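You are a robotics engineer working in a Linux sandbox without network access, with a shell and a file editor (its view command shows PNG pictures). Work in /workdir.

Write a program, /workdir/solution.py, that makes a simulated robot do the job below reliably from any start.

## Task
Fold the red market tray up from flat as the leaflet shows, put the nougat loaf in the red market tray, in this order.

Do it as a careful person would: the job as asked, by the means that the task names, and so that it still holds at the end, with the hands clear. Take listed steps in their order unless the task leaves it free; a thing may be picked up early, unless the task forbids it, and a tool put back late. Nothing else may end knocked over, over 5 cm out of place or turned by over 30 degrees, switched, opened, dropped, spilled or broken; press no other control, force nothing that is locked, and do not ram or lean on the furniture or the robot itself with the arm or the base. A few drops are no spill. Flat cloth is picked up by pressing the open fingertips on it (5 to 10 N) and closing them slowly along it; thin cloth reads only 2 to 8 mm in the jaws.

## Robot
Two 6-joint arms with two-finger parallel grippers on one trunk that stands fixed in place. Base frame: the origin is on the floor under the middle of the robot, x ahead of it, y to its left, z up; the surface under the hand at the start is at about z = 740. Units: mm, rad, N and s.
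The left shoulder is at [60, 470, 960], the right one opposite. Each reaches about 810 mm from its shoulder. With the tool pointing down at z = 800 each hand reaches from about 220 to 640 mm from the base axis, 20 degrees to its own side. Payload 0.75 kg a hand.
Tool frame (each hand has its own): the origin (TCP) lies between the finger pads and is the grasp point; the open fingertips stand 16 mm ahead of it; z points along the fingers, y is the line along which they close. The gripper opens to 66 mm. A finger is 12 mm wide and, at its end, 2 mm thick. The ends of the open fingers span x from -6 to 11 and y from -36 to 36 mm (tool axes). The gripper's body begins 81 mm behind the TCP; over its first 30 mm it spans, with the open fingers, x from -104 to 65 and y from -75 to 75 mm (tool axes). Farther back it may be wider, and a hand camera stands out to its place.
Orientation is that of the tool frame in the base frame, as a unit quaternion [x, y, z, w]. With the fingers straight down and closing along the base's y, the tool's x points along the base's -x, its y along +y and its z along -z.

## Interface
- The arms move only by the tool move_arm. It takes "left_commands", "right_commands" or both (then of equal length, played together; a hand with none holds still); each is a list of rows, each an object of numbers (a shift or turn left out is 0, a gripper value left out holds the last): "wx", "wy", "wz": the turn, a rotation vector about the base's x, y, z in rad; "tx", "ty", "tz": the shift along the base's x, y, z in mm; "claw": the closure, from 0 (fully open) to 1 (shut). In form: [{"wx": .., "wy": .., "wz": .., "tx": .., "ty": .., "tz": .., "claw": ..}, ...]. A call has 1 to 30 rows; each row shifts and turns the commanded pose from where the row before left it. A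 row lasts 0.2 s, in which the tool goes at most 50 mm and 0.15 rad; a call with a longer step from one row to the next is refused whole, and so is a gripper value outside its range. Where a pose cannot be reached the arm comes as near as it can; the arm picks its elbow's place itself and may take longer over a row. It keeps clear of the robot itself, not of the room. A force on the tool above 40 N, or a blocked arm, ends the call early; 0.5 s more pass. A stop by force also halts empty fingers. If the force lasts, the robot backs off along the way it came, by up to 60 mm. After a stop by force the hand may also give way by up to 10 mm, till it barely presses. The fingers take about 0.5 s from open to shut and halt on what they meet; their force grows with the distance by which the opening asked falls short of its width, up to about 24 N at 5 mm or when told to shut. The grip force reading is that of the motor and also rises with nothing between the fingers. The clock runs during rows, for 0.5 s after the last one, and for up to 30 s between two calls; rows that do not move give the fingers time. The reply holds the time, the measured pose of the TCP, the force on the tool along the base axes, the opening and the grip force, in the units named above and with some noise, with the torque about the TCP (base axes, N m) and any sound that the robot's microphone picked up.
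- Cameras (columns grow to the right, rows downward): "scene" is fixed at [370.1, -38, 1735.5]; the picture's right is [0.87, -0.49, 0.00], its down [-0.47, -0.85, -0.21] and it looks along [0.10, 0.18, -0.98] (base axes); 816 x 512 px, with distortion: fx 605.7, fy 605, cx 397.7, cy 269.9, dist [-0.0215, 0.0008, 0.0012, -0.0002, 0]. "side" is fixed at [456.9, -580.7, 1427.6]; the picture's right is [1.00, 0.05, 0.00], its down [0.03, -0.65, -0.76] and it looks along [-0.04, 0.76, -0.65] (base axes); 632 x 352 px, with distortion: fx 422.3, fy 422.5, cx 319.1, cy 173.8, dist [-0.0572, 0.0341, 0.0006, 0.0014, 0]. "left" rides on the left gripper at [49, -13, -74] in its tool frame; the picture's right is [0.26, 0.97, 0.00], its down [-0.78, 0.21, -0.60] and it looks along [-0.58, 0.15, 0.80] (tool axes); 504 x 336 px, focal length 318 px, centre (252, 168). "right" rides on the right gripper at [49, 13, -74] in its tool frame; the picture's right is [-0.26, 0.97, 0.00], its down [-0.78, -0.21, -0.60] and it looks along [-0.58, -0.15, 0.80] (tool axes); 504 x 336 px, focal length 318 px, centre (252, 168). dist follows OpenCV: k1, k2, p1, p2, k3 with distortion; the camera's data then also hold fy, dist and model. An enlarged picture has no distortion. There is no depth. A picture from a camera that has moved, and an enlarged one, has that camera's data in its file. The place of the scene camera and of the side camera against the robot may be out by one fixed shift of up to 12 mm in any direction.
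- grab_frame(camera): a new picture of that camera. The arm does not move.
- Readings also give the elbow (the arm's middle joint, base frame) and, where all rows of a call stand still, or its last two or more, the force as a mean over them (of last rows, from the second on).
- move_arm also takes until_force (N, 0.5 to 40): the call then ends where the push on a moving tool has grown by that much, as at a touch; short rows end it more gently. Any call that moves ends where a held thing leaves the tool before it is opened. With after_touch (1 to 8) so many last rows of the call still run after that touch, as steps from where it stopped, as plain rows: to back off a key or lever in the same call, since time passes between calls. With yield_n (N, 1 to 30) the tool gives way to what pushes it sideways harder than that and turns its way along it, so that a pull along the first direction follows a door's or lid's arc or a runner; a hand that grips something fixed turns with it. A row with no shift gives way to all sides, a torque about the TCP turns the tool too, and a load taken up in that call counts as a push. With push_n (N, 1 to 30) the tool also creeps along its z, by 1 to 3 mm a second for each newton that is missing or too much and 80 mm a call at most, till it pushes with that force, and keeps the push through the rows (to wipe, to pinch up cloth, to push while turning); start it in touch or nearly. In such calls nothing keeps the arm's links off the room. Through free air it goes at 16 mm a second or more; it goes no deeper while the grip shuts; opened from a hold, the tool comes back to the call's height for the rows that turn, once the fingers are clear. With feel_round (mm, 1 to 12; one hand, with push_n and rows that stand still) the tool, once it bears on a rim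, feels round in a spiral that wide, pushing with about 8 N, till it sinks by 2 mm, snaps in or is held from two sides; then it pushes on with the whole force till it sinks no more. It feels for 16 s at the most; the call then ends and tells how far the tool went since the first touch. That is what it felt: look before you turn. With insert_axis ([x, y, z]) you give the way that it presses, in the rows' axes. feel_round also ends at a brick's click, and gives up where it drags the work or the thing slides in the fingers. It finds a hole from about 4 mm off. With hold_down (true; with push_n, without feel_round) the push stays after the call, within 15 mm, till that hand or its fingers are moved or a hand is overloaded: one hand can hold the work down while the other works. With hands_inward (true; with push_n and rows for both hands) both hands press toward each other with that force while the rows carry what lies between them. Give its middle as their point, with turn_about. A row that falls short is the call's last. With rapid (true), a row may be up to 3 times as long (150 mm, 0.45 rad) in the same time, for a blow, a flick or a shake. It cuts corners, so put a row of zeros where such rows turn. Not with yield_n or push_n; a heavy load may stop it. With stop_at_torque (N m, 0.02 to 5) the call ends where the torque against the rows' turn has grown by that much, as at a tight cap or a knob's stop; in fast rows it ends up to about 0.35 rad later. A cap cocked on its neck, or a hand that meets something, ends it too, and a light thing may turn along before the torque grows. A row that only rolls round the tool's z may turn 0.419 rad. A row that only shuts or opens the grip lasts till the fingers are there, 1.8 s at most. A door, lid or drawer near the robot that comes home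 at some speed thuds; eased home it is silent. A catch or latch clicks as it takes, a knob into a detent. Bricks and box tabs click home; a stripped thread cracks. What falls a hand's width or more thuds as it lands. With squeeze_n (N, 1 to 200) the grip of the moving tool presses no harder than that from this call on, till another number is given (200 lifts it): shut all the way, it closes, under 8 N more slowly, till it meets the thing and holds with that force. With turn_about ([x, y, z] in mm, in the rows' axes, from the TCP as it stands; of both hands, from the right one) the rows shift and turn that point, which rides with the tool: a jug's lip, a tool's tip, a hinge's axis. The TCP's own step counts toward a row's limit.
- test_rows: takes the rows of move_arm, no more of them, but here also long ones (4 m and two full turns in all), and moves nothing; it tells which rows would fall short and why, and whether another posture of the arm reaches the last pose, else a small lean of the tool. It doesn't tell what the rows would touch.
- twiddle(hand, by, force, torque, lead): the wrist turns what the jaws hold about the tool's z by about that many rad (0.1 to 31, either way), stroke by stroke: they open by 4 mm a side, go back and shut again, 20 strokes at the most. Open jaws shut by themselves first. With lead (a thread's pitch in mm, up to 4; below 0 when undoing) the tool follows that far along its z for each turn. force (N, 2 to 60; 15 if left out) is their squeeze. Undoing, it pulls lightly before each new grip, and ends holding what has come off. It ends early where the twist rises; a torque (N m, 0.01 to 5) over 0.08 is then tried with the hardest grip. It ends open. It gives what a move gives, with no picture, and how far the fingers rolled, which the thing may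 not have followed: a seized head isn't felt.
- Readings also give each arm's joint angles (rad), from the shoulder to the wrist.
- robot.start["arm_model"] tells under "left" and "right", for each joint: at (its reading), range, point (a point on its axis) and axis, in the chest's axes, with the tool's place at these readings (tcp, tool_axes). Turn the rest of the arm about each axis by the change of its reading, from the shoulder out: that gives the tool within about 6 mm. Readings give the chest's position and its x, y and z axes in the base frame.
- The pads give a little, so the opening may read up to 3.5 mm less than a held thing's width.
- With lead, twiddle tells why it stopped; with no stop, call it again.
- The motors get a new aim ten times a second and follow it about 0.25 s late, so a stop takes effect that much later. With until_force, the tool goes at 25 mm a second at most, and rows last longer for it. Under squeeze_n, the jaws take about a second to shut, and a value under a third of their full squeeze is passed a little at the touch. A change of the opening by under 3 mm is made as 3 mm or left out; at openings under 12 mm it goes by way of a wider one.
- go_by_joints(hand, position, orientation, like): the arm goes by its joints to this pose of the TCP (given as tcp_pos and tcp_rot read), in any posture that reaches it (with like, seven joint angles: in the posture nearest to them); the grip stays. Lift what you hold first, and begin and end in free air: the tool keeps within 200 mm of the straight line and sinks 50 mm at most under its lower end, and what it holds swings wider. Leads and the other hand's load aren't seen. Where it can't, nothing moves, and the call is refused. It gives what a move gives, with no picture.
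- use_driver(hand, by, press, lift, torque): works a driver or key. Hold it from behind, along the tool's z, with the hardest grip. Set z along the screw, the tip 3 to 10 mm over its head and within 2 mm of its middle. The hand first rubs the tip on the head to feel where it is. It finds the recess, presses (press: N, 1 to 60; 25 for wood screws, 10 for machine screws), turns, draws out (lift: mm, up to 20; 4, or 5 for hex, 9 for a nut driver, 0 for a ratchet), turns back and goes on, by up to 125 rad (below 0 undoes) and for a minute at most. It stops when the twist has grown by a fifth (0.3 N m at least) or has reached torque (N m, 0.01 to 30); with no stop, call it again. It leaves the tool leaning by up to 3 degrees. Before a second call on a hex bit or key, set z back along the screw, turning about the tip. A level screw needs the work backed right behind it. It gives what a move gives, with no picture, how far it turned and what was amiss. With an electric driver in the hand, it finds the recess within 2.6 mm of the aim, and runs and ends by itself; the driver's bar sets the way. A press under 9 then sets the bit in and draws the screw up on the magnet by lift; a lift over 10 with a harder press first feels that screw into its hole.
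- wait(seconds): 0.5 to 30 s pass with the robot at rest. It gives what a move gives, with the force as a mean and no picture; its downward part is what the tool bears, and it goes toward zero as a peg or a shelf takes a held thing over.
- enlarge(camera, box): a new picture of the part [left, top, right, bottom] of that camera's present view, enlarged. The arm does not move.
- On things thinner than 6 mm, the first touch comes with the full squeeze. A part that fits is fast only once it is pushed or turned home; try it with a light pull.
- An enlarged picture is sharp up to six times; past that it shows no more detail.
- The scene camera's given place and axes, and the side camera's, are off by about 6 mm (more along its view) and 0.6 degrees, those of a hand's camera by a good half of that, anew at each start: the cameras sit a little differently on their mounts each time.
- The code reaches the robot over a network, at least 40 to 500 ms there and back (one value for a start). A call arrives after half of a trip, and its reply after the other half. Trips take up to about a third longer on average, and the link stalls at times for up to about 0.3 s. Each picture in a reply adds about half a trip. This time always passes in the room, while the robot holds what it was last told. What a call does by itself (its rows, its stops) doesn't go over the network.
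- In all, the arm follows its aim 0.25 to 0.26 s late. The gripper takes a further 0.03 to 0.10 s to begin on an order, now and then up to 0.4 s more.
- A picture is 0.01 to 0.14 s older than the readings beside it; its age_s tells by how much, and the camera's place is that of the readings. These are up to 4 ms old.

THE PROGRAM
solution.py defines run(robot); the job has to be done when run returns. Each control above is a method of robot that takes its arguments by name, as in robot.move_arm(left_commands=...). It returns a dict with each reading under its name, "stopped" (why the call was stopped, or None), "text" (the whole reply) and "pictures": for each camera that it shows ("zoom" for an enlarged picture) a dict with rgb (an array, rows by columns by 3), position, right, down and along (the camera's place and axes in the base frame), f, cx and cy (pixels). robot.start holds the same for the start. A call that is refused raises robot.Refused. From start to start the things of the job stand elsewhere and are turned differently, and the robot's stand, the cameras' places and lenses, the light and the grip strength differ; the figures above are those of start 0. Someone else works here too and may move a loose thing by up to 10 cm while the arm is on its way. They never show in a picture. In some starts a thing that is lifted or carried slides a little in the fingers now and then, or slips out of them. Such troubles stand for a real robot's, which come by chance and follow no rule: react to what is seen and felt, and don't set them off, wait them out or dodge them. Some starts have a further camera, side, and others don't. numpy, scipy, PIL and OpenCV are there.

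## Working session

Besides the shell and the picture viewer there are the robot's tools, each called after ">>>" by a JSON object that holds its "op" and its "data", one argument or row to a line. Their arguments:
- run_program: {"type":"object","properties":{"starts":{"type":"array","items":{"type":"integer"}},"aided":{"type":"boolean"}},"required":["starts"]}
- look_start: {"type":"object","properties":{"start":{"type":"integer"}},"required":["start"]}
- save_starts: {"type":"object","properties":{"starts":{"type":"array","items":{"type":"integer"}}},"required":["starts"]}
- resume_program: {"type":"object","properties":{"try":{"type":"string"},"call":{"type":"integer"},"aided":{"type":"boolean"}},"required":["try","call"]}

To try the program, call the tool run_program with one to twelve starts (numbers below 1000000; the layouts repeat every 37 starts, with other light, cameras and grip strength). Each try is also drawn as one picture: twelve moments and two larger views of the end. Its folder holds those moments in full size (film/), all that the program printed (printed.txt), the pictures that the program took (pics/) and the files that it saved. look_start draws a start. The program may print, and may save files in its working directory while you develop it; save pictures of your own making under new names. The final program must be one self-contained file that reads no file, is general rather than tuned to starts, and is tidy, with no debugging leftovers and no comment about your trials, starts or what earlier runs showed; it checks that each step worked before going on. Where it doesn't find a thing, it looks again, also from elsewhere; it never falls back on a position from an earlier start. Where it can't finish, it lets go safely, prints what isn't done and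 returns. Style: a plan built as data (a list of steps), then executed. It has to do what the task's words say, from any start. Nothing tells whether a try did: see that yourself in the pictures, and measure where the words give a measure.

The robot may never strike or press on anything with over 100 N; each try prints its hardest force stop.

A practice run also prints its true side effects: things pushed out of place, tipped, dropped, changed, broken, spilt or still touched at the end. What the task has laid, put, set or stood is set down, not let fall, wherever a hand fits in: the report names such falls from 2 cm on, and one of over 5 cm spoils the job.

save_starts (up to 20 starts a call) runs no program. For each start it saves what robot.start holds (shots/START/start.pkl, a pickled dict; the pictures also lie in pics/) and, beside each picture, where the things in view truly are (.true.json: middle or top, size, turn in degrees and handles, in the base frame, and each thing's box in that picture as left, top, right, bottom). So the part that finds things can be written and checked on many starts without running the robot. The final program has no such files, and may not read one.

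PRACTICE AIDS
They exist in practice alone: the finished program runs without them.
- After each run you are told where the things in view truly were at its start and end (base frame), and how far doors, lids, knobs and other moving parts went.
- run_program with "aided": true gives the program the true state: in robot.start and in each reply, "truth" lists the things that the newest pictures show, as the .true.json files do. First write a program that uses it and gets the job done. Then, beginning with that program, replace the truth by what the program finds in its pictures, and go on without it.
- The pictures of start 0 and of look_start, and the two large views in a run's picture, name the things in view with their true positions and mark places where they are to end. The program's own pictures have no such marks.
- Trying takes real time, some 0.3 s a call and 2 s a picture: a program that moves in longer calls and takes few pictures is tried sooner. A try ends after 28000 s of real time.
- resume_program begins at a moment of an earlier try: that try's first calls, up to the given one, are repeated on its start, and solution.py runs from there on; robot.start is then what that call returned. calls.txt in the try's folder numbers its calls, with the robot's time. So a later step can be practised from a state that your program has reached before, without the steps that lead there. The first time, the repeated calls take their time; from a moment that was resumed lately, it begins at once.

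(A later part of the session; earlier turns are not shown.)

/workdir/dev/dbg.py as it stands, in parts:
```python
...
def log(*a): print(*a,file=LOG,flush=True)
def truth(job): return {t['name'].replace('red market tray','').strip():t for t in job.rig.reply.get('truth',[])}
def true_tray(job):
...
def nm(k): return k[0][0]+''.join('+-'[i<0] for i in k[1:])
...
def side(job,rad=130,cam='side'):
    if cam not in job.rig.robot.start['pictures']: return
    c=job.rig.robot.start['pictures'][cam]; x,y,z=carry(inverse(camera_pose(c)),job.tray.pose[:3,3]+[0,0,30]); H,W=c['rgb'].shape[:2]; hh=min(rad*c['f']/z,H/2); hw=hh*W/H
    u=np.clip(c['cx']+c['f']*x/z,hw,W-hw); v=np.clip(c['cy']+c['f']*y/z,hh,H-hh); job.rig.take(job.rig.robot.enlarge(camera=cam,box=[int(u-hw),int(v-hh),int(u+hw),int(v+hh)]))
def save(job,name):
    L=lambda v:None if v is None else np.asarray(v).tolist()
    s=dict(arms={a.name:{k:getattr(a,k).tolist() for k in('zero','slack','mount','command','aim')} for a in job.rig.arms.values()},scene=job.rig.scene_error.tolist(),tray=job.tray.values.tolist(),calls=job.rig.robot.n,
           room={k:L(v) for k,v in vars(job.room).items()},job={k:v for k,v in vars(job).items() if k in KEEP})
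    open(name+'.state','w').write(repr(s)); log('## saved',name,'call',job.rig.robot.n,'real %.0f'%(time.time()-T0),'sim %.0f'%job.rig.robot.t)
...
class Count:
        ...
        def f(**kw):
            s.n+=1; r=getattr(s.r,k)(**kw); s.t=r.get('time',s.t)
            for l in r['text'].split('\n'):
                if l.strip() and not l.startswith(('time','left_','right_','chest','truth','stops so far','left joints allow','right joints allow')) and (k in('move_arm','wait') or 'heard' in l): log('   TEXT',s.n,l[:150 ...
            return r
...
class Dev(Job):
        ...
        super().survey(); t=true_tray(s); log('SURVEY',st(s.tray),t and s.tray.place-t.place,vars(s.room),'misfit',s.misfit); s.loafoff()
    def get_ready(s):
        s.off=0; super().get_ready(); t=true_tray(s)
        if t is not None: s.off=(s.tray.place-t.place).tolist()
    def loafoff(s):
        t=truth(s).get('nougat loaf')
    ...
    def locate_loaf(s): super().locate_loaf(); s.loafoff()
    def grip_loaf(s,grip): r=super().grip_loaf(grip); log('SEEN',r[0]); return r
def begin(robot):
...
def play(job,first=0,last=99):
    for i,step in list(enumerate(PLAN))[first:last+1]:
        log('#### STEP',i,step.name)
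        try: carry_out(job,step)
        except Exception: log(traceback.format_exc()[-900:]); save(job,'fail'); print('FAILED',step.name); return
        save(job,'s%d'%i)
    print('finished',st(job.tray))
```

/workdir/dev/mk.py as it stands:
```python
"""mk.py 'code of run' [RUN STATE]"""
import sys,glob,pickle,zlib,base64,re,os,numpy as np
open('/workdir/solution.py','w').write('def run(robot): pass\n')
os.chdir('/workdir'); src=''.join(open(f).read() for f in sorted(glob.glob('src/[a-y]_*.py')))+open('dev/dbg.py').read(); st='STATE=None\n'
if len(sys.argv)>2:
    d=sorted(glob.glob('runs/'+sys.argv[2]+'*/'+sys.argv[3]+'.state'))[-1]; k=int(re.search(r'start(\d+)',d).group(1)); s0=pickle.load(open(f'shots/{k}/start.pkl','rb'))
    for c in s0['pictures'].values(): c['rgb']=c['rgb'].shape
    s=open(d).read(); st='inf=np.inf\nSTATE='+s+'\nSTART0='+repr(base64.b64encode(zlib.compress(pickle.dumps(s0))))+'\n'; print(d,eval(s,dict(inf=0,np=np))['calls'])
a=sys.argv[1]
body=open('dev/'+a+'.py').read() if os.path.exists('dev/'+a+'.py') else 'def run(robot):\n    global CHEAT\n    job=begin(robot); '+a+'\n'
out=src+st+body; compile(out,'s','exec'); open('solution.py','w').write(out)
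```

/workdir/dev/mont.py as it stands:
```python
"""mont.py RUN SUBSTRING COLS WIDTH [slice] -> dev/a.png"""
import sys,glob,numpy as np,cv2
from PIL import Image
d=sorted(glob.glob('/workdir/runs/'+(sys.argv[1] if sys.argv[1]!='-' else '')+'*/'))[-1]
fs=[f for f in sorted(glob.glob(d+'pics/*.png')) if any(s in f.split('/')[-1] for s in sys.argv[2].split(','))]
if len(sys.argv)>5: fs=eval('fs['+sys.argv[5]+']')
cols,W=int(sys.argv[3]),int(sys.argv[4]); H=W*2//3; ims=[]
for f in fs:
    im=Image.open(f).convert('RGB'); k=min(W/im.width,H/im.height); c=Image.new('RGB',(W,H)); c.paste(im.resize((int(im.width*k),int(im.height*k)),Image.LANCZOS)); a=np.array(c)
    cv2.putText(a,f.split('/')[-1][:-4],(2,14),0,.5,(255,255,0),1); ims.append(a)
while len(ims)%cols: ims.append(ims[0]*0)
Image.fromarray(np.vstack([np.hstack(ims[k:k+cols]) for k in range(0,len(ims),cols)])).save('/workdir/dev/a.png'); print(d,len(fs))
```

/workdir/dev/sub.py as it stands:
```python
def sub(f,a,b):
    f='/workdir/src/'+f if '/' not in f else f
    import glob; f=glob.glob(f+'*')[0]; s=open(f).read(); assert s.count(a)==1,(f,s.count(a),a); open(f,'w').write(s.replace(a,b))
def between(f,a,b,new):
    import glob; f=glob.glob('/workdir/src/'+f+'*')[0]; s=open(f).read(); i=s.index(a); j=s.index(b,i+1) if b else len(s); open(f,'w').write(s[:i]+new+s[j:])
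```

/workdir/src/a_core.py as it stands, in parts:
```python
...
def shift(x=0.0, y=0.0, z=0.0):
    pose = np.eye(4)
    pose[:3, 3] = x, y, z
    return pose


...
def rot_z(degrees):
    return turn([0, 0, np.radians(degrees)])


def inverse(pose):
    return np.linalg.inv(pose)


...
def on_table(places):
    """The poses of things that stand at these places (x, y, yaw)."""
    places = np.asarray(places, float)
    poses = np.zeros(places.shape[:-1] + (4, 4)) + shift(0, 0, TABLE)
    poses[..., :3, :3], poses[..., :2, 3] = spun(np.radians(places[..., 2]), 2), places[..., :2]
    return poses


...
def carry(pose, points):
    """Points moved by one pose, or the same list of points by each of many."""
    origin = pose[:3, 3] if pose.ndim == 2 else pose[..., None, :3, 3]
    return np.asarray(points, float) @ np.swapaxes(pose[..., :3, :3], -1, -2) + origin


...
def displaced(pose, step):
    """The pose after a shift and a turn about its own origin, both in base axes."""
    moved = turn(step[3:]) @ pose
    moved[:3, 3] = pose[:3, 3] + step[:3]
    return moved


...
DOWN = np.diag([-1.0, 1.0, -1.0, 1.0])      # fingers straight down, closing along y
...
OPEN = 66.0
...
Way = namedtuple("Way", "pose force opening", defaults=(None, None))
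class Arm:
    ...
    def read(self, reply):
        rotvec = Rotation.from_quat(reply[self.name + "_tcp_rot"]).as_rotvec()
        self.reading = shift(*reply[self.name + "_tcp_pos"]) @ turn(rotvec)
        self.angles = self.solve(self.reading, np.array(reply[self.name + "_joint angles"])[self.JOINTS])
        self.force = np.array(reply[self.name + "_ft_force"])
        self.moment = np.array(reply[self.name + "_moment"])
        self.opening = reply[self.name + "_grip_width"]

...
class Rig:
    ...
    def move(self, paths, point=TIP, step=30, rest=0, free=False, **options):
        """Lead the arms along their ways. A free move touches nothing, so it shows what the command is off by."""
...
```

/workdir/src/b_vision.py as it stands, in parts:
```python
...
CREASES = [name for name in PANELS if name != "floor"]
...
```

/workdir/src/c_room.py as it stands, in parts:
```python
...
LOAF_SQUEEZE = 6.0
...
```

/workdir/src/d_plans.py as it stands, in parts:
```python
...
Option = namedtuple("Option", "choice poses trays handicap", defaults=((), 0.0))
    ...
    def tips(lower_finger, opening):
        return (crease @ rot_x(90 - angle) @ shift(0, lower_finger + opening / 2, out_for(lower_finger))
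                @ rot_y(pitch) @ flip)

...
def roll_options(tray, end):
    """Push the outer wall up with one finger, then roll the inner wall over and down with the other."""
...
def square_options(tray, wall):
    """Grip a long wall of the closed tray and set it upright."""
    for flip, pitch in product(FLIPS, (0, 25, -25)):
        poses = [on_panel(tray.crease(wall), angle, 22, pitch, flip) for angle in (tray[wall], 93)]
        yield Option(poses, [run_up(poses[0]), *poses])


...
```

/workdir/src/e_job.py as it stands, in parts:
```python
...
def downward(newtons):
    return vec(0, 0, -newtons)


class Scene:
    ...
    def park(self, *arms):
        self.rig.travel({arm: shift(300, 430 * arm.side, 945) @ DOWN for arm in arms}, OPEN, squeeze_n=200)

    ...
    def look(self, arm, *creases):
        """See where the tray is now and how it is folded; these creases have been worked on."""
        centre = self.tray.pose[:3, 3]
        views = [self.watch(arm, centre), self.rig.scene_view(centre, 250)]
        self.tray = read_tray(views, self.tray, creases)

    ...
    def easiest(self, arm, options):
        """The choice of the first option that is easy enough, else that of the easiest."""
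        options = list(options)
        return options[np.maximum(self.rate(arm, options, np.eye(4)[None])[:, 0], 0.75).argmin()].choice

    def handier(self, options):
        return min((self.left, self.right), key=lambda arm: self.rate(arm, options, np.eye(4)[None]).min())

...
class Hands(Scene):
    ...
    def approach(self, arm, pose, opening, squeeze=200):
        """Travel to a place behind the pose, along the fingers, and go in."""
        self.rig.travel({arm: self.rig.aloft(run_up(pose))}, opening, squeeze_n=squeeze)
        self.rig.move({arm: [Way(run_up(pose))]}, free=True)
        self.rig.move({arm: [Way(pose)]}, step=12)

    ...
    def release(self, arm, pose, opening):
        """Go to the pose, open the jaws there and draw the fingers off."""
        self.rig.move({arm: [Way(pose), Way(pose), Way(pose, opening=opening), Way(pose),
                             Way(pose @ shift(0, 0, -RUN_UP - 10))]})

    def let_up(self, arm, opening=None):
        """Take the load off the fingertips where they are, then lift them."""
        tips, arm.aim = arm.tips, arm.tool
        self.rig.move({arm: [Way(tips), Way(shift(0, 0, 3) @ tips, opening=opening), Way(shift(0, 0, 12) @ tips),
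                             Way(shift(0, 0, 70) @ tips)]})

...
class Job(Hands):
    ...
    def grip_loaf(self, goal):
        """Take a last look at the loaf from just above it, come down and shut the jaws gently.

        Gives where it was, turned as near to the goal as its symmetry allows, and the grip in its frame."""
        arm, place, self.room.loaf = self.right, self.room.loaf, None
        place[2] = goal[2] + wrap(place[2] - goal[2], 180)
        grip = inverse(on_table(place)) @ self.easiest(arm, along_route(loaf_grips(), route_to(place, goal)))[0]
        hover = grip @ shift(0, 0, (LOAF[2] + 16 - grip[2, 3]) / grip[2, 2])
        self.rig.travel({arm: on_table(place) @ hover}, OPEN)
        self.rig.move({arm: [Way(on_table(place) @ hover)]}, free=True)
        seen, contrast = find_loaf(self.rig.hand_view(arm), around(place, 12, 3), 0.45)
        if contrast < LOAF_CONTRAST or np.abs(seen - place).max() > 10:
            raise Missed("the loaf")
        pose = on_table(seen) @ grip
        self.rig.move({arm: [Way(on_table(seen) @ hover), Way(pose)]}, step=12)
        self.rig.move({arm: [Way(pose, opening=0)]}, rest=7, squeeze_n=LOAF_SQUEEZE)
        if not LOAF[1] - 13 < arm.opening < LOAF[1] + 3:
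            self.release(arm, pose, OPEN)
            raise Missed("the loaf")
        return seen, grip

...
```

```bash
cd /workdir && python3 - <<'E'
exec(open('dev/sub.py').read())
sub('dev/dbg.py','''    def get_ready(s):
        s.off=0; super().get_ready(); t=true_tray(s)
        if t is not None: s.off=(s.tray.place-t.place).tolist()
''','''    off=[0,0,0]
''')
sub('dev/dbg.py','''        save(job,'s%d'%i)''','''        if i==0 and true_tray(job) is not None: job.off=(job.tray.place-true_tray(job).place).tolist()
        save(job,'s%d'%i)''')
E
python3 dev/mk.py e33
```

```text
(no output)
```

>>> {"op": "run_program", "data": {
  "starts": [2,4],
  "aided": true
}}

```text
start 2: the program ran to its end; ended at 179 s after 56 calls; force stops 0; side effects: none; picture: runs/064_start2/film.png
truly, at the start (base frame, mm): red market tray middle [466.0, 177.0, 741.0], turned 82.0 degrees; nougat loaf middle [441.0, -196.0, 757.0], turned 140.0 degrees; red market tray inside top [462.0, 178.0, 742.0], turned 82.0 degrees; red market tray back wall middle [391.0, 188.0, 741.0], turned to -0.0 degrees (shut 90.0, open 0.0); red market tray right back ear middle [408.0, 297.0, 741.0], turned to 0.0 degrees (shut 90.0, open 0.0); red market tray left back ear middle [378.0, 78.0, 741.0], turned to 0.0 degrees (shut 90.0, open 0.0); red market tray right outer wall middle [481.0, 291.0, 741.0], turned to 0.0 degrees (shut 90.0, open 0.0); red market tray right wall top middle [485.0, 316.0, 741.0], turned to -0.0 degrees (shut 90.0, open 0.0); red market tray left outer wall middle [450.0, 64.0, 741.0], turned to 0.0 degrees (shut 90.0, open 0.0); red market tray front wall middle [541.0, 167.0, 741.0], turned to -0.0 degrees (shut 90.0, open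 0.0); red market tray right inner wall middle [488.0, 342.0, 741.0], turned to -0.0 degrees (shut 90.0, open 0.0); red market tray left wall top middle [447.0, 38.0, 741.0], turned to -0.0 degrees (shut 90.0, open 0.0); red market tray right front ear middle [554.0, 277.0, 741.0], turned to 0.0 degrees (shut 90.0, open 0.0); red market tray left inner wall middle [443.0, 13.0, 741.0], turned to -0.0 degrees (shut 90.0, open 0.0); red market tray left front ear middle [524.0, 58.0, 741.0], turned to -0.0 degrees (shut 90.0, open 0.0)
truly, at the end (base frame, mm): red market tray middle [466.0, 177.0, 741.0], turned 82.0 degrees; nougat loaf middle [441.0, -192.0, 757.0], turned 141.0 degrees; red market tray inside top [462.0, 178.0, 742.0], turned 82.0 degrees; red market tray left inner wall middle [443.0, 13.0, 741.0], turned to -0.0 degrees (shut 90.0, open 0.0); red market tray left wall top middle [447.0, 38.0, 741.0], turned to -0.0 degrees (shut 90.0, open 0.0); red market tray left outer wall middle [450.0, 64.0, 741.0], turned to 0.0 degrees (shut 90.0, open 0.0); red market tray left front ear middle [524.0, 58.0, 741.0], turned to -0.0 degrees (shut 90.0, open 0.0); red market tray right back ear middle [408.0, 297.0, 741.0], turned to 0.0 degrees (shut 90.0, open 0.0); red market tray left back ear middle [378.0, 78.0, 741.0], turned to 0.0 degrees (shut 90.0, open 0.0); red market tray right inner wall middle [488.0, 342.0, 741.0], turned to -0.0 degrees (shut 90.0, open 0.0); red market tray right wall top middle [485.0, 316.0, 741.0], turned to -0.0 degrees (shut 90.0, open 0.0); red market tray right outer wall middle [481.0, 291.0, 741.0], turned to 0.0 degrees (shut 90.0, open 0.0); red market tray back wall middle [391.0, 188.0, 741.0], turned to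 -0.0 degrees (shut 90.0, open 0.0); red market tray right front ear middle [554.0, 277.0, 741.0], turned to 0.0 degrees (shut 90.0, open 0.0); red market tray front wall middle [541.0, 167.0, 741.0], turned to -0.0 degrees (shut 90.0, open 0.0)
truly, parts that move: red market tray back wall turns from 90 (shut) to 0 (open) degrees: -0 at the start, -0 to -0 on the way, -0 at the end; red market tray right back ear turns from 90 (shut) to 0 (open) degrees: 0 at the start, 0 to 0 on the way, 0 at the end; red market tray left back ear turns from 90 (shut) to 0 (open) degrees: 0 at the start, 0 to 0 on the way, 0 at the end; red market tray right outer wall turns from 90 (shut) to 0 (open) degrees: 0 at the start, 0 to 0 on the way, 0 at the end; red market tray right wall top turns from 90 (shut) to 0 (open) degrees: -0 at the start, -0 to -0 on the way, -0 at the end; red market tray left outer wall turns from 90 (shut) to 0 (open) degrees: 0 at the start, 0 to 0 on the way, 0 at the end; red market tray front wall turns from 90 (shut) to 0 (open) degrees: -0 at the start, -0 to -0 on the way, -0 at the end; red market tray right inner wall turns from 90 (shut) to 0 (open) degrees: -0 at the start, -0 to -0 on the way, -0 at the end
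finished @467,180/82

start 4: the program ran to its end; ended at 161 s after 54 calls; force stops 0; side effects: none; picture: runs/064_start4/film.png
truly, at the start (base frame, mm): red market tray middle [522.0, 216.0, 741.0], turned -167.0 degrees; nougat loaf middle [416.0, -117.0, 757.0], turned -87.0 degrees; red market tray inside top [523.0, 212.0, 742.0], turned -167.0 degrees; red market tray right front ear middle [398.0, 264.0, 741.0], turned to 0.0 degrees (shut 90.0, open 0.0); red market tray front wall middle [506.0, 290.0, 741.0], turned to -0.0 degrees (shut 90.0, open 0.0); red market tray right outer wall middle [411.0, 191.0, 741.0], turned to 0.0 degrees (shut 90.0, open 0.0); red market tray right wall top middle [386.0, 185.0, 741.0], turned to -0.0 degrees (shut 90.0, open 0.0); red market tray right inner wall middle [361.0, 180.0, 741.0], turned to -0.0 degrees (shut 90.0, open 0.0); red market tray right back ear middle [431.0, 120.0, 741.0], turned to 0.0 degrees (shut 90.0, open 0.0); red market tray left front ear middle [614.0, 313.0, 741.0], turned to -0.0 degrees (shut 90.0, open 0.0); red market tray back wall middle [539.0, 142.0, 741.0], turned to -0.0 degrees (shut 90.0, open 0.0); red market tray left outer wall middle [634.0, 241.0, 741.0], turned to 0.0 degrees (shut 90.0, open 0.0); red market tray left wall top middle [659.0, 247.0, 741.0], turned to -0.0 degrees (shut 90.0, open 0.0); red market tray left inner wall middle [684.0, 252.0, 741.0], turned to -0.0 degrees (shut 90.0, open 0.0); red market tray left back ear middle [647.0, 168.0, 741.0], turned to 0.0 degrees (shut 90.0, open 0.0)
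truly, at the end (base frame, mm): red market tray middle [522.0, 216.0, 741.0], turned -167.0 degrees; nougat loaf middle [417.0, -113.0, 757.0], turned -86.0 degrees; red market tray inside top [523.0, 212.0, 742.0], turned -167.0 degrees; red market tray right back ear middle [431.0, 120.0, 741.0], turned to 0.0 degrees (shut 90.0, open 0.0); red market tray right front ear middle [398.0, 264.0, 741.0], turned to 0.0 degrees (shut 90.0, open 0.0); red market tray back wall middle [539.0, 142.0, 741.0], turned to -0.0 degrees (shut 90.0, open 0.0); red market tray right inner wall middle [361.0, 180.0, 741.0], turned to -0.0 degrees (shut 90.0, open 0.0); red market tray right wall top middle [386.0, 185.0, 741.0], turned to -0.0 degrees (shut 90.0, open 0.0); red market tray right outer wall middle [411.0, 191.0, 741.0], turned to 0.0 degrees (shut 90.0, open 0.0); red market tray front wall middle [506.0, 290.0, 741.0], turned to -0.0 degrees (shut 90.0, open 0.0); red market tray left back ear middle [647.0, 168.0, 741.0], turned to 0.0 degrees (shut 90.0, open 0.0); red market tray left front ear middle [614.0, 313.0, 741.0], turned to -0.0 degrees (shut 90.0, open 0.0); red market tray left outer wall middle [634.0, 241.0, 741.0], turned to 0.0 degrees (shut 90.0, open 0.0); red market tray left wall top middle [659.0, 247.0, 741.0], turned to -0.0 degrees (shut 90.0, open 0.0)
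truly, parts that move: red market tray right front ear turns from 90 (shut) to 0 (open) degrees: 0 at the start, 0 to 0 on the way, 0 at the end; red market tray front wall turns from 90 (shut) to 0 (open) degrees: -0 at the start, -0 to -0 on the way, -0 at the end; red market tray right outer wall turns from 90 (shut) to 0 (open) degrees: 0 at the start, 0 to 0 on the way, 0 at the end; red market tray right wall top turns from 90 (shut) to 0 (open) degrees: -0 at the start, -0 to -0 on the way, -0 at the end; red market tray right inner wall turns from 90 (shut) to 0 (open) degrees: -0 at the start, -0 to -0 on the way, -0 at the end; red market tray right back ear turns from 90 (shut) to 0 (open) degrees: 0 at the start, 0 to 0 on the way, 0 at the end; red market tray left front ear turns from 90 (shut) to 0 (open) degrees: -0 at the start, -0 to -0 on the way, -0 at the end; red market tray back wall turns from 90 (shut) to 0 (open) degrees: -0 at the start, -0 to -0 on the way, -0 at the end
finished @521,219/13
```

```bash
cd /workdir && for d in runs/064*; do echo $d; grep -E '^(   rel|   TEXT|Trace|<run)' $d/log.txt | cut -c1-200; done
```

```text
runs/064_start2
   rel [ -4.7   2.1 -12.6] z 0.0 tilt 0 w 46.4
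   rel [-5.5  2.6  4.8] z 0.0 tilt 0 w 46.4
   rel [-5.   2.3  7.5] z 0.0 tilt 0 w 45.2
   rel [-5.2  2.   7.6] z 0.0 tilt 0 w 45.6
   rel [-4.8  2.7  8.5] z 0.0 tilt 0 w 45.6
   rel [-5.   2.3  8.3] z 0.0 tilt 0 w 45.6
   rel [-4.2  2.2  8.3] z 0.0 tilt 0 w 45.2
   rel [-4.5  2.1  8.4] z 0.0 tilt 0 w 45.6
runs/064_start4
   rel [ -1.3   1.9 -12.6] z 0.0 tilt 0 w 45.9
   rel [ -1.8   1.7 -12.1] z 10.0 tilt 2 w 45.9
   rel [-1.8  1.3  6.9] z 0.0 tilt 0 w 45.9
   rel [-1.8  1.4  6.8] z 0.0 tilt 0 w 45.9
   rel [-1.5  2.2  7.8] z 0.0 tilt 0 w 45.9
   rel [-2.8  1.6  7.7] z 0.0 tilt 0 w 45.9
   rel [-1.1  1.4  9.6] z 0.0 tilt 0 w 45.9
   rel [-2.3  1.8  8.9] z 0.0 tilt 0 w 45.9
```

```bash
cd /workdir && dev/C 062 . 150 | tail -22 | cut -c1-130; python3 dev/mont.py 062 'right,zoom' 3 500 '1:7'
```

```text
   49 <module><_run_code  r e[-2,-1,-2] r[0,0,0] F[7,-7,-6] w42.5 | loaf447,-135,757/-14
{'name': 'nougat loaf', 'centre': [447.0, -135.0, 757.0], 'size': [144.0, 54.0, 34.0], 'yaw': -14.0, 'tilt': 0, 'foot_top_z': [740
   50 <module><_run_code  r e[0,-3,4] r[-1,0,0] F[1,-1,6] w42.5 | 
   51 release<<module>  r e[-2,0,-2] r[0,0,0] F[0,0,-4] w66.0 | 
=== S 10
 * grip_loaf right option 0 strain 0.41
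   53 grip_loaf<grip_loaf  r e[-1,-1,-2] r[0,0,0] F[-2,1,1] w66.0 | 
   55 grip_loaf<grip_loaf  r e[0,0,1] r[0,0,0] F[2,-1,2] w66.0 | 
   56 grip_loaf<grip_loaf  r e[-1,0,-1] r[0,0,0] F[0,1,4] w40.3 | 
   57 release<grip_loaf  r e[-1,0,-2] r[0,0,0] F[1,-1,-3] w65.8 | 
LOAF [ 445.  -137.5  166. ] off [-2.  -2.5  0. ] z 757.0 tilt 0
 * grip_loaf right option 0 strain 0.37
   63 grip_loaf<grip_loaf  r e[0,1,-1] r[0,0,0] F[-5,4,0] w65.8 | 
   65 grip_loaf<grip_loaf  r e[0,0,1] r[0,0,0] F[0,-2,2] w65.8 | 
   66 grip_loaf<grip_loaf  r e[-1,0,-1] r[0,0,0] F[0,2,2] w39.8 | loaf446,-139,757/-13
   67 release<grip_loaf  r e[-1,0,-3] r[0,0,0] F[0,0,-3] w65.8 | 
LOAF [ 444.  -140.5  167. ] off [-2.  -1.5  0. ] z 757.0 tilt 0
 * grip_loaf right option 0 strain 0.37
   73 grip_loaf<grip_loaf  r e[-1,0,-1] r[0,0,0] F[-4,3,1] w65.8 | 
   75 grip_loaf<grip_loaf  r e[1,0,1] r[0,0,0] F[1,0,2] w65.8 | 
   76 grip_loaf<grip_loaf  r e[-1,0,-1] r[0,0,0] F[-3,2,3] w39.8 | 
   77 release<grip_loaf  r e[0,0,-3] r[0,0,0] F[0,-1,-3] w65.8 | 
/workdir/runs/062_start0/ 6
```

View /workdir/dev/a.png

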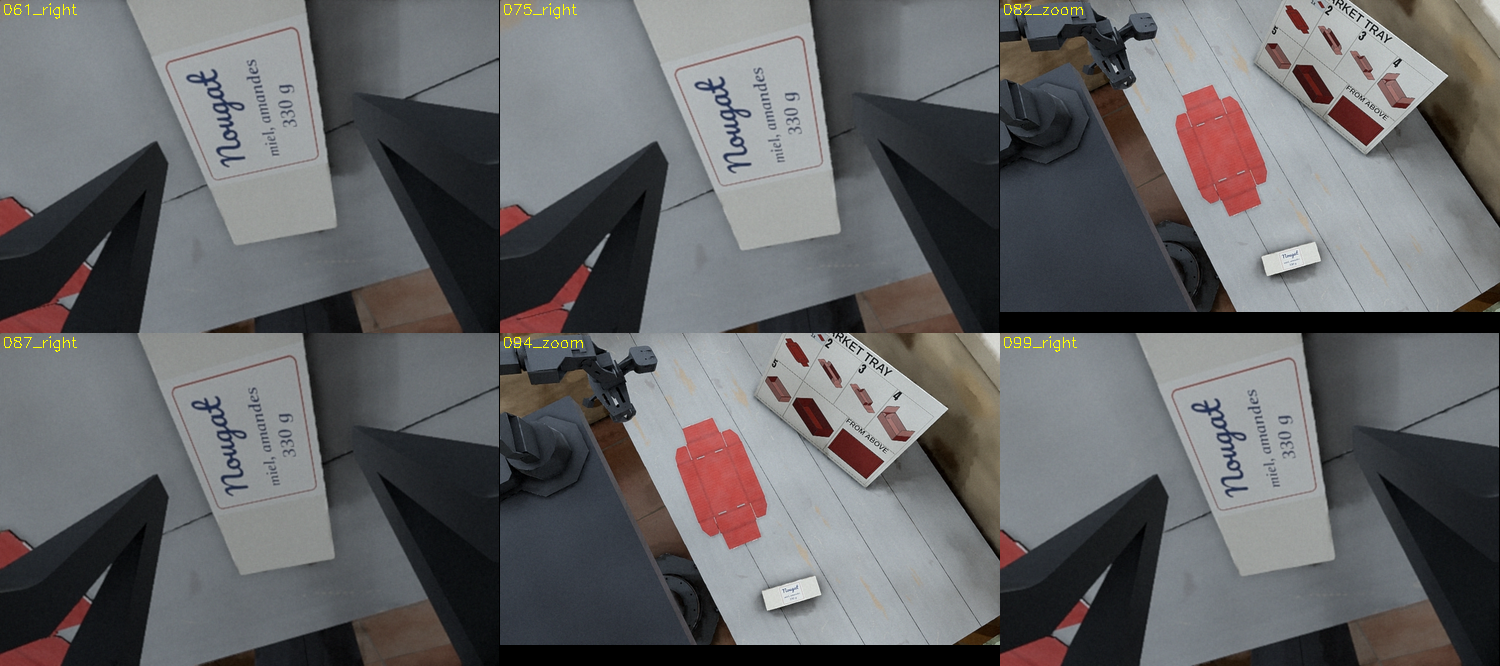

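```bash
cd /workdir && cat > dev/e34.py <<'E'
def run(robot):
    global CHEAT,LOAF_SQUEEZE
    job=begin(robot); CHEAT=True; arm=job.right; rig=job.rig; LOAF_SQUEEZE=6.5; W=downward(-3.2)
    def rel(tag=''):
        t=truth(job)['nougat loaf']; p=carry(inverse(arm.tips),np.array(t['centre'])+[job.off[0],job.off[1],0]); log('   rel',tag,p,'z',t['foot_top_z'][0]-740,'tilt',t['tilt'],'w',arm.opening,'f',rig.reply['right_gripper_force'],'tip',arm.tips[:3,3],'t',rig.reply['time'])
        return t['foot_top_z'][0]-740
    def raw(rows,**k): rig.take(rig.robot.move_arm(right_commands=rows,**k)); arm.command=displaced(arm.command,np.r_[[sum(r.get(c,0) for r in rows) for c in('tx','ty','tz')],0,0,0])
    def take():
        for _ in range(3):
            try: place,grip=job.grip_loaf(job.room.loaf.copy()); break
            except Missed: job.park(arm); job.locate_loaf()
        pose=on_table(place)@grip; rel('grip')
        for z in (4,9,14,19): rig.move({arm:[Way(shift(0,0,z)@pose,W)]}); rel('lift')
        return place,pose
    def drop(place,pose): rig.move({arm:[Way(pose)]},step=4,rest=2); arm.aim=arm.tool; job.release(arm,arm.tips,OPEN); job.room.loaf=place
    place,pose=take()
    for s in (5.5,4.5,3.5,3,2.5,2,1.5):
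        raw([{'claw':1}]*5,squeeze_n=s)
        if rel('s%g'%s)<1: break
    drop(place,pose); place,pose=take()
    for r in ([{'ty':3}],)*4+([{'ty':3}]*5,[{'ty':-3}]*9,[{'tx':3}]*5,[{'tx':-3}]*5,[{'ty':10}]*3,[{'ty':-10}]*3,[{'ty':25}]*2,[{'ty':-25}]*2):
        raw(r)
        if rel(str(r[0])+str(len(r)))<1: break
    drop(place,pose)
E
python3 dev/mk.py e34 064_start4 s0
```

```text
runs/064_start4/s0.state 40
```

>>> {"op": "resume_program", "data": {
  "try": "064_start4",
  "call": 40,
  "aided": true
}}

```text
start 4: the program ran to its end; ended at 191 s after 37 calls; force stops 0; side effects: none; picture: runs/065_start4/film.png
truly, at the start (base frame, mm): red market tray middle [522.0, 216.0, 741.0], turned -167.0 degrees; nougat loaf middle [416.0, -117.0, 757.0], turned -87.0 degrees; red market tray inside top [523.0, 212.0, 742.0], turned -167.0 degrees; red market tray right front ear middle [398.0, 264.0, 741.0], turned to 0.0 degrees (shut 90.0, open 0.0); red market tray front wall middle [506.0, 290.0, 741.0], turned to -0.0 degrees (shut 90.0, open 0.0); red market tray right outer wall middle [411.0, 191.0, 741.0], turned to 0.0 degrees (shut 90.0, open 0.0); red market tray right wall top middle [386.0, 185.0, 741.0], turned to -0.0 degrees (shut 90.0, open 0.0); red market tray right inner wall middle [361.0, 180.0, 741.0], turned to -0.0 degrees (shut 90.0, open 0.0); red market tray right back ear middle [431.0, 120.0, 741.0], turned to 0.0 degrees (shut 90.0, open 0.0); red market tray left front ear middle [614.0, 313.0, 741.0], turned to -0.0 degrees (shut 90.0, open 0.0); red market tray back wall middle [539.0, 142.0, 741.0], turned to -0.0 degrees (shut 90.0, open 0.0); red market tray left outer wall middle [634.0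, 241.0, 741.0], turned to 0.0 degrees (shut 90.0, open 0.0); red market tray left wall top middle [659.0, 247.0, 741.0], turned to -0.0 degrees (shut 90.0, open 0.0); red market tray left inner wall middle [684.0, 252.0, 741.0], turned to -0.0 degrees (shut 90.0, open 0.0); red market tray left back ear middle [647.0, 168.0, 741.0], turned to 0.0 degrees (shut 90.0, open 0.0)
truly, at the end (base frame, mm): red market tray middle [522.0, 216.0, 741.0], turned -167.0 degrees; nougat loaf middle [417.0, -116.0, 757.0], turned -85.0 degrees; red market tray inside top [523.0, 212.0, 742.0], turned -167.0 degrees; red market tray right back ear middle [431.0, 120.0, 741.0], turned to 0.0 degrees (shut 90.0, open 0.0); red market tray right front ear middle [398.0, 264.0, 741.0], turned to 0.0 degrees (shut 90.0, open 0.0); red market tray back wall middle [539.0, 142.0, 741.0], turned to -0.0 degrees (shut 90.0, open 0.0); red market tray right inner wall middle [361.0, 180.0, 741.0], turned to -0.0 degrees (shut 90.0, open 0.0); red market tray right wall top middle [386.0, 185.0, 741.0], turned to -0.0 degrees (shut 90.0, open 0.0); red market tray right outer wall middle [411.0, 191.0, 741.0], turned to 0.0 degrees (shut 90.0, open 0.0); red market tray front wall middle [506.0, 290.0, 741.0], turned to -0.0 degrees (shut 90.0, open 0.0); red market tray left back ear middle [647.0, 168.0, 741.0], turned to 0.0 degrees (shut 90.0, open 0.0); red market tray left front ear middle [614.0, 313.0, 741.0], turned to -0.0 degrees (shut 90.0, open 0.0); red market tray left outer wall middle [634.0, 241.0, 741.0], turned to 0.0 degrees (shut 90.0, open 0.0); red market tray left wall top middle [659.0, 247.0, 741.0], turned to -0.0 degrees (shut 90.0, open 0.0)
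truly, parts that move: red market tray right front ear turns from 90 (shut) to 0 (open) degrees: 0 at the start, 0 to 0 on the way, 0 at the end; red market tray front wall turns from 90 (shut) to 0 (open) degrees: -0 at the start, -0 to -0 on the way, -0 at the end; red market tray right outer wall turns from 90 (shut) to 0 (open) degrees: 0 at the start, 0 to 0 on the way, 0 at the end; red market tray right wall top turns from 90 (shut) to 0 (open) degrees: -0 at the start, -0 to -0 on the way, -0 at the end; red market tray right inner wall turns from 90 (shut) to 0 (open) degrees: -0 at the start, -0 to -0 on the way, -0 at the end; red market tray right back ear turns from 90 (shut) to 0 (open) degrees: 0 at the start, 0 to 0 on the way, 0 at the end; red market tray left front ear turns from 90 (shut) to 0 (open) degrees: -0 at the start, -0 to -0 on the way, -0 at the end; red market tray back wall turns from 90 (shut) to 0 (open) degrees: -0 at the start, -0 to -0 on the way, -0 at the end
```

```bash
cd /workdir && dev/C 065 '^(   rel|   TEXT|Trace|<run)'
```

```text
runs/065_start4/
   rel grip [ -1.2   2.1 -12.2] z 0.0 tilt 0 w 45.6 f 4.9 tip [ 416.3 -116.5  744.8] t 139.4
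   rel lift [ -1.4   2.  -12.3] z 0.0 tilt 0 w 44.8 f 5.7 tip [ 415.2 -117.8  744.7] t 140.7
   rel lift [ -1.8   1.8 -12. ] z 4.0 tilt 0 w 44.6 f 5.4 tip [ 415.  -118.2  749. ] t 141.8
   rel lift [ -1.4   1.5 -11.8] z 10.0 tilt 0 w 44.6 f 4.8 tip [ 415.7 -117.9  755.2] t 142.8
   rel lift [ -1.4   1.6 -12.2] z 15.0 tilt 0 w 44.6 f 5.3 tip [ 415.8 -117.9  759.8] t 144.0
   rel s5.5 [ -0.9   2.2 -12.4] z 16.0 tilt 0 w 44.6 f 5.8 tip [ 416.4 -117.3  760.6] t 145.9
   rel s4.5 [ -1.6   1.5 -12.4] z 17.0 tilt 0 w 44.6 f 5.5 tip [ 416.7 -117.1  761.6] t 147.8
   rel s3.5 [-1.6  2.2  6.6] z 0.0 tilt 0 w 45.4 f 4.1 tip [ 417.5 -115.8  763.6] t 149.7
   rel grip [ -1.7   2.1 -12.8] z 0.0 tilt 0 w 45.4 f 4.9 tip [ 418.4 -116.1  744.2] t 163.7
   rel lift [ -2.1   1.7 -13.4] z 2.0 tilt 0 w 44.8 f 5.0 tip [ 418.  -116.5  745.6] t 164.8
   rel lift [-1.9  1.3 -8.8] z 1.0 tilt 1 w 44.3 f 5.6 tip [ 417.6 -116.3  750.2] t 165.8
   rel lift [-1.7  1.7 -8.1] z 5.0 tilt 1 w 44.3 f 4.7 tip [ 416.9 -117.1  754.9] t 167.0
   rel lift [-1.9  1.8 -8.4] z 13.0 tilt 0 w 44.3 f 5.6 tip [ 419.2 -115.2  762.6] t 168.0
   rel {'ty': 3}1 [-1.6  1.3 -8.8] z 16.0 tilt 0 w 44.3 f 5.9 tip [ 419.6 -111.9  765.2] t 169.1
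   rel {'ty': 3}1 [-1.9  1.6 -8.5] z 19.0 tilt 0 w 44.3 f 5.0 tip [ 420.  -108.2  768.6] t 170.2
   rel {'ty': 3}1 [-2.   1.1 -8.1] z 22.0 tilt 1 w 44.3 f 5.4 tip [ 420.6 -104.3  771.9] t 171.3
   rel {'ty': 3}1 [-1.5  1.8 -8.4] z 27.0 tilt 1 w 44.3 f 5.6 tip [422.3 -99.7 776.6] t 172.3
   rel {'ty': 3}5 [-1.8  1.9 -8.1] z 28.0 tilt 1 w 44.3 f 5.2 tip [423.3 -85.  777.9] t 174.3
   rel {'ty': -3}9 [-1.7  2.2 -8.4] z 16.0 tilt 0 w 44.3 f 5.7 tip [ 419.5 -109.9  764.6] t 176.9
   rel {'tx': 3}5 [-2.1  1.4 -8.3] z 27.0 tilt 1 w 44.3 f 5.2 tip [ 436.  -109.3  777.7] t 178.8
   rel {'tx': -3}5 [-1.3  1.5 -8.1] z 16.0 tilt 0 w 44.3 f 5.6 tip [ 421.9 -112.6  764.9] t 180.6
   rel {'ty': 10}3 [-1.8  1.5 -8.4] z 27.0 tilt 1 w 44.3 f 5.5 tip [422.  -82.  777.6] t 182.1
   rel {'ty': -10}3 [-2.1  1.6 -8. ] z 16.0 tilt 0 w 44.3 f 5.7 tip [ 420.  -111.4  765. ] t 183.6
   rel {'ty': 25}2 [-1.5  1.5 -8.9] z 27.0 tilt 1 w 44.3 f 5.6 tip [422.  -60.7 777.1] t 184.9
   rel {'ty': -25}2 [-1.3  1.3 -8.4] z 17.0 tilt 0 w 44.3 f 5.5 tip [ 421.6 -112.6  765.6] t 186.1
```

```bash
cd /workdir && sed -i 's/if not LOAF\[1\] - 13 < arm.opening/if not LOAF[1] - 24 < arm.opening/' src/e_job.py && cat > dev/e35.py <<'E'
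def run(robot):
    global CHEAT,LOAF_SQUEEZE
    job=begin(robot); CHEAT=True; arm=job.right; rig=job.rig; W=downward(-3.2)
    def rel():
        t=truth(job)['nougat loaf']; p=carry(inverse(arm.tips),np.array(t['centre'])); return p[2],t['foot_top_z'][0]-740
    for S in SQ:
        LOAF_SQUEEZE=S
        for _ in range(3):
            try: place,grip=job.grip_loaf(job.room.loaf.copy()); break
            except Missed: job.park(arm); job.locate_loaf()
        pose=on_table(place)@grip; r0,_=rel(); out=[]; up=shift(0,0,22)@pose
        for tag,ways,step in [('up',[up],5),('y',[shift(0,30,0)@up],8),('-y',[up],8),('x',[shift(30,0,0)@up],15),('-x',[up],15),('z',[shift(0,0,6)@up,up],6)]:
            rig.move({arm:[Way(p,W) for p in ways]},step=step); r,z=rel(); out.append('%s:%+.0f(z%d)'%(tag,r-r0,z)); r0=r
            if z<1: break
        log('RES S',S,'w',arm.opening,'f',rig.reply['right_gripper_force'],*out)
        rig.move({arm:[Way(pose)]},step=4,rest=2); arm.aim=arm.tool; job.release(arm,arm.tips,OPEN); job.room.loaf=place
SQ=(7,7,7,7,12,12,12,12)
E
python3 dev/mk.py e35 052 s0
```

```text
runs/052_start0/s0.state 39
```

>>> {"op": "resume_program", "data": {
  "try": "052_start0",
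  "call": 39,
  "aided": true
}}

```text
start 0: the program crashed; ended at 291 s after 73 calls; force stops 0; side effects: nougat loaf broken; picture: runs/066_start0/film.png
truly, at the start (base frame, mm): red market tray middle [428.0, 219.0, 741.0], turned 83.0 degrees; nougat loaf middle [447.0, -132.0, 757.0], turned -13.0 degrees; red market tray inside top [424.0, 219.0, 742.0], turned 83.0 degrees; red market tray left inner wall middle [408.0, 54.0, 741.0], turned to -0.0 degrees (shut 90.0, open 0.0); red market tray left wall top middle [411.0, 80.0, 741.0], turned to -0.0 degrees (shut 90.0, open 0.0); red market tray right back ear middle [368.0, 338.0, 741.0], turned to 0.0 degrees (shut 90.0, open 0.0); red market tray back wall middle [353.0, 228.0, 741.0], turned to -0.0 degrees (shut 90.0, open 0.0); red market tray left outer wall middle [414.0, 105.0, 741.0], turned to 0.0 degrees (shut 90.0, open 0.0); red market tray left back ear middle [341.0, 118.0, 741.0], turned to 0.0 degrees (shut 90.0, open 0.0); red market tray right outer wall middle [442.0, 332.0, 741.0], turned to 0.0 degrees (shut 90.0, open 0.0); red market tray right wall top middle [445.0, 358.0, 741.0], turned to -0.0 degrees (shut 90.0, open 0.0); red market tray right inner wall middle [448.0, 383.0, 741.0], turned to -0.0 degrees (shut 90.0, open 0.0); red market tray left front ear middle [488.0, 100.0, 741.0], turned to -0.0 degrees (shut 90.0, open 0.0); red market tray right front ear middle [515.0, 320.0, 741.0], turned to 0.0 degrees (shut 90.0, open 0.0); red market tray front wall middle [503.0, 210.0, 741.0], turned to -0.0 degrees (shut 90.0, open 0.0)
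truly, at the end (base frame, mm): red market tray middle [428.0, 219.0, 741.0], turned 83.0 degrees; nougat loaf middle [435.0, -140.0, 757.0], turned -16.0 degrees; red market tray inside top [424.0, 219.0, 742.0], turned 83.0 degrees; red market tray right back ear middle [368.0, 338.0, 741.0], turned to 0.0 degrees (shut 90.0, open 0.0); red market tray right inner wall middle [448.0, 383.0, 741.0], turned to -0.0 degrees (shut 90.0, open 0.0); red market tray right wall top middle [445.0, 358.0, 741.0], turned to -0.0 degrees (shut 90.0, open 0.0); red market tray right outer wall middle [442.0, 332.0, 741.0], turned to 0.0 degrees (shut 90.0, open 0.0); red market tray left inner wall middle [408.0, 54.0, 741.0], turned to -0.0 degrees (shut 90.0, open 0.0); red market tray back wall middle [353.0, 228.0, 741.0], turned to -0.0 degrees (shut 90.0, open 0.0); red market tray left wall top middle [411.0, 80.0, 741.0], turned to -0.0 degrees (shut 90.0, open 0.0); red market tray left back ear middle [341.0, 118.0, 741.0], turned to 0.0 degrees (shut 90.0, open 0.0); red market tray left outer wall middle [414.0, 105.0, 741.0], turned to 0.0 degrees (shut 90.0, open 0.0); red market tray right front ear middle [515.0, 320.0, 741.0], turned to 0.0 degrees (shut 90.0, open 0.0); red market tray left front ear middle [488.0, 100.0, 741.0], turned to -0.0 degrees (shut 90.0, open 0.0); red market tray front wall middle [503.0, 210.0, 741.0], turned to -0.0 degrees (shut 90.0, open 0.0)
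truly, parts that move: red market tray left inner wall turns from 90 (shut) to 0 (open) degrees: -0 at the start, -0 to -0 on the way, -0 at the end; red market tray left wall top turns from 90 (shut) to 0 (open) degrees: -0 at the start, -0 to -0 on the way, -0 at the end; red market tray right back ear turns from 90 (shut) to 0 (open) degrees: 0 at the start, 0 to 0 on the way, 0 at the end; red market tray back wall turns from 90 (shut) to 0 (open) degrees: -0 at the start, -0 to -0 on the way, -0 at the end; red market tray left outer wall turns from 90 (shut) to 0 (open) degrees: 0 at the start, 0 to 0 on the way, 0 at the end; red market tray left back ear turns from 90 (shut) to 0 (open) degrees: 0 at the start, 0 to 0 on the way, 0 at the end; red market tray right outer wall turns from 90 (shut) to 0 (open) degrees: 0 at the start, 0 to 0 on the way, 0 at the end; red market tray right wall top turns from 90 (shut) to 0 (open) degrees: -0 at the start, -0 to -0 on the way, -0 at the end
Traceback (most recent call last):
  File "solution.py", line 1577, in run
    try: place,grip=job.grip_loaf(job.room.loaf.copy()); break
                    ~~~~~~~~~~~~~^^^^^^^^^^^^^^^^^^^^^^
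  File "solution.py", line 1542, in grip_loaf
    def grip_loaf(s,grip): r=super().grip_loaf(grip); log('SEEN',r[0]); return r
                             ~~~~~~~~~~~~~~~~~^^^^^^
  File "solution.py", line 1366, in grip_loaf
    raise Missed("the loaf")
<run_path>.Missed: the loaf

During handling of the above exception, another exception occurred:

Traceback (most recent call last):
  File "solution.py", line 1578, in run
    except Missed: job.park(arm); job.locate_loaf()
                                  ~~~~~~~~~~~~~~~^^
  File "solution.py", line 1541, in locate_loaf
    def locate_loaf(s): super().locate_loaf(); s.loafoff()
                        ~~~~~~~~~~~~~~~~~~~^^
  File "solution.py", line 1351, in locate_loaf
    raise Failed("the loaf is not to be seen")
<run_path>.Failed: the loaf is not to be seen
```

```bash
cd /workdir && dev/C 066 '^(RES|   TEXT|Trace|<run)'
```

```text
runs/066_start0/
RES S 7 w 45.6 f 4.2 up:+4(z16) y:-1(z21) -y:+0(z16) x:+0(z20) -x:-0(z16) z:+0(z19)
RES S 7 w 45.4 f 4.3 up:+1(z18) y:-1(z23) -y:-0(z19) x:+0(z23) -x:+2(z17) z:-0(z16)
RES S 7 w 45.6 f 4.1 up:+1(z20) y:-0(z24) -y:-0(z20) x:+0(z23) -x:-0(z20) z:+1(z22)
RES S 7 w 46.1 f 5.7 up:+21(z0)
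RES S 12 w 34.8 f 10.2 up:+1(z21) y:+0(z23) -y:-1(z19) x:+0(z24) -x:+0(z20) z:+0(z21)
```

```bash
cd /workdir && sed -i 's/if not LOAF\[1\] - 24 < arm.opening/if not LOAF[1] - 13 < arm.opening/' src/e_job.py
cat > dev/e36.py <<'E'
def fine(job):
    t=true_tray(job); log('   FINE',' '.join('%s=%.1f'%(nm(k),t[k]) for k in CREASES if k[0]!='ear'))
def run(robot):
    global CHEAT
    job=begin(robot); CHEAT=True; rig=job.rig; fine(job)
    wall=('wall',-1); options=list(square_options(job.tray,wall)); arm=job.handier(options); grip,upright=job.easiest(arm,options)
    job.approach(arm,grip,26); job.shut(arm,grip); rig.move({arm:[Way(upright)]},rest=6); fine(job); job.release(arm,upright,20); fine(job); job.park(job.right); job.look(job.left)
    arm=job.left; end=1
    top=[job.tray.pose@shift(88*end,0,49)@rot_z(h)@DOWN for h in (0,180)]
    pose=job.easiest(arm,[Option(p,[p]) for p in top]); job.approach(arm,shift(0,0,6)@pose,30)
    for f in (4,8,14): rig.move({arm:[Way(pose),Way(pose,downward(f))]},step=3,rest=3); fine(job)
    job.let_up(arm); fine(job)
    ways,shut=job.easiest(arm,roll_options(job.tray,end)); job.approach(arm,shift(0,0,20)@shut,24); rig.move({arm:[Way(shut)]},step=10)
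    for s in (200,5):
        rig.move({arm:[Way(shut,opening=0)]},rest=8,squeeze_n=s); fine(job); rig.move({arm:[Way(shut,opening=14)]},rest=4); fine(job)
    job.release(arm,shut,20); job.look(arm); side(job)
E
python3 dev/mk.py e36 060 s8
```

```text
runs/060_start0/s8.state 396
```

>>> {"op": "resume_program", "data": {
  "try": "060_start0",
  "call": 396,
  "aided": true
}}

```text
start 0: the program ran to its end; ended at 1189 s after 31 calls; force stops 0; side effects: none; picture: runs/067_start0/film.png
truly, at the start (base frame, mm): red market tray middle [428.0, 219.0, 741.0], turned 83.0 degrees; nougat loaf middle [447.0, -132.0, 757.0], turned -13.0 degrees; red market tray inside top [424.0, 219.0, 742.0], turned 83.0 degrees; red market tray left inner wall middle [408.0, 54.0, 741.0], turned to -0.0 degrees (shut 90.0, open 0.0); red market tray left wall top middle [411.0, 80.0, 741.0], turned to -0.0 degrees (shut 90.0, open 0.0); red market tray right back ear middle [368.0, 338.0, 741.0], turned to 0.0 degrees (shut 90.0, open 0.0); red market tray back wall middle [353.0, 228.0, 741.0], turned to -0.0 degrees (shut 90.0, open 0.0); red market tray left outer wall middle [414.0, 105.0, 741.0], turned to 0.0 degrees (shut 90.0, open 0.0); red market tray left back ear middle [341.0, 118.0, 741.0], turned to 0.0 degrees (shut 90.0, open 0.0); red market tray right outer wall middle [442.0, 332.0, 741.0], turned to 0.0 degrees (shut 90.0, open 0.0); red market tray right wall top middle [445.0, 358.0, 741.0], turned to -0.0 degrees (shut 90.0, open 0.0); red market tray right inner wall middle [448.0, 383.0, 741.0], turned to -0.0 degrees (shut 90.0, open 0.0); red market tray left front ear middle [488.0, 100.0, 741.0], turned to -0.0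 degrees (shut 90.0, open 0.0); red market tray right front ear middle [515.0, 320.0, 741.0], turned to 0.0 degrees (shut 90.0, open 0.0); red market tray front wall middle [503.0, 210.0, 741.0], turned to -0.0 degrees (shut 90.0, open 0.0)
truly, at the end (base frame, mm): red market tray middle [396.0, -49.0, 741.0], turned 89.0 degrees; nougat loaf middle [510.0, -241.0, 757.0], turned -90.0 degrees; red market tray inside top [392.0, -49.0, 742.0], turned 89.0 degrees; red market tray right wall top middle [398.0, 40.0, 788.0], turned to 95.7 degrees (shut 90.0, open 0.0); red market tray right back ear middle [368.0, 40.0, 763.0], turned to 89.5 degrees (shut 90.0, open 0.0); red market tray right outer wall middle [398.0, 42.0, 765.0], turned to 89.5 degrees (shut 90.0, open 0.0); red market tray right inner wall middle [398.0, 37.0, 765.0], turned to 84.8 degrees (shut 90.0, open 0.0); red market tray right front ear middle [427.0, 39.0, 763.0], turned to 89.5 degrees (shut 90.0, open 0.0); red market tray back wall middle [344.0, -48.0, 765.0], turned to 90.6 degrees (shut 90.0, open 0.0); red market tray front wall middle [448.0, -50.0, 765.0], turned to 90.6 degrees (shut 90.0, open 0.0); red market tray left wall top middle [395.0, -138.0, 788.0], turned to 90.4 degrees (shut 90.0, open 0.0); red market tray left back ear middle [365.0, -137.0, 763.0], turned to 89.5 degrees (shut 90.0, open 0.0); red market tray left outer wall middle [395.0, -140.0, 765.0], turned to 89.5 degrees (shut 90.0, open 0.0); red market tray left inner wall middle [395.0, -135.0, 765.0], turned to 89.9 degrees (shut 90.0, open 0.0); red market tray left front ear middle [424.0, -138.0, 763.0], turned to 89.5 degrees (shut 90.0, open 0.0)
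truly, parts that move: red market tray left inner wall turns from 90 (shut) to 0 (open) degrees: -0 at the start, -0 to 107.4 on the way, 89.9 at the end; red market tray left wall top turns from 90 (shut) to 0 (open) degrees: -0 at the start, -0.4 to 129.9 on the way, 90.4 at the end; red market tray right back ear turns from 90 (shut) to 0 (open) degrees: 0 at the start, 0 to 89.5 on the way, 89.5 at the end; red market tray back wall turns from 90 (shut) to 0 (open) degrees: -0 at the start, -0 to 91.6 on the way, 90.6 at the end; red market tray left outer wall turns from 90 (shut) to 0 (open) degrees: 0 at the start, -5.5 to 90.5 on the way, 89.5 at the end; red market tray left back ear turns from 90 (shut) to 0 (open) degrees: 0 at the start, 0 to 103.6 on the way, 89.5 at the end; red market tray right outer wall turns from 90 (shut) to 0 (open) degrees: 0 at the start, 0 to 89.7 on the way, 89.5 at the end; red market tray right wall top turns from 90 (shut) to 0 (open) degrees: -0 at the start, -0 to 96 on the way, 95.7 at the end
```

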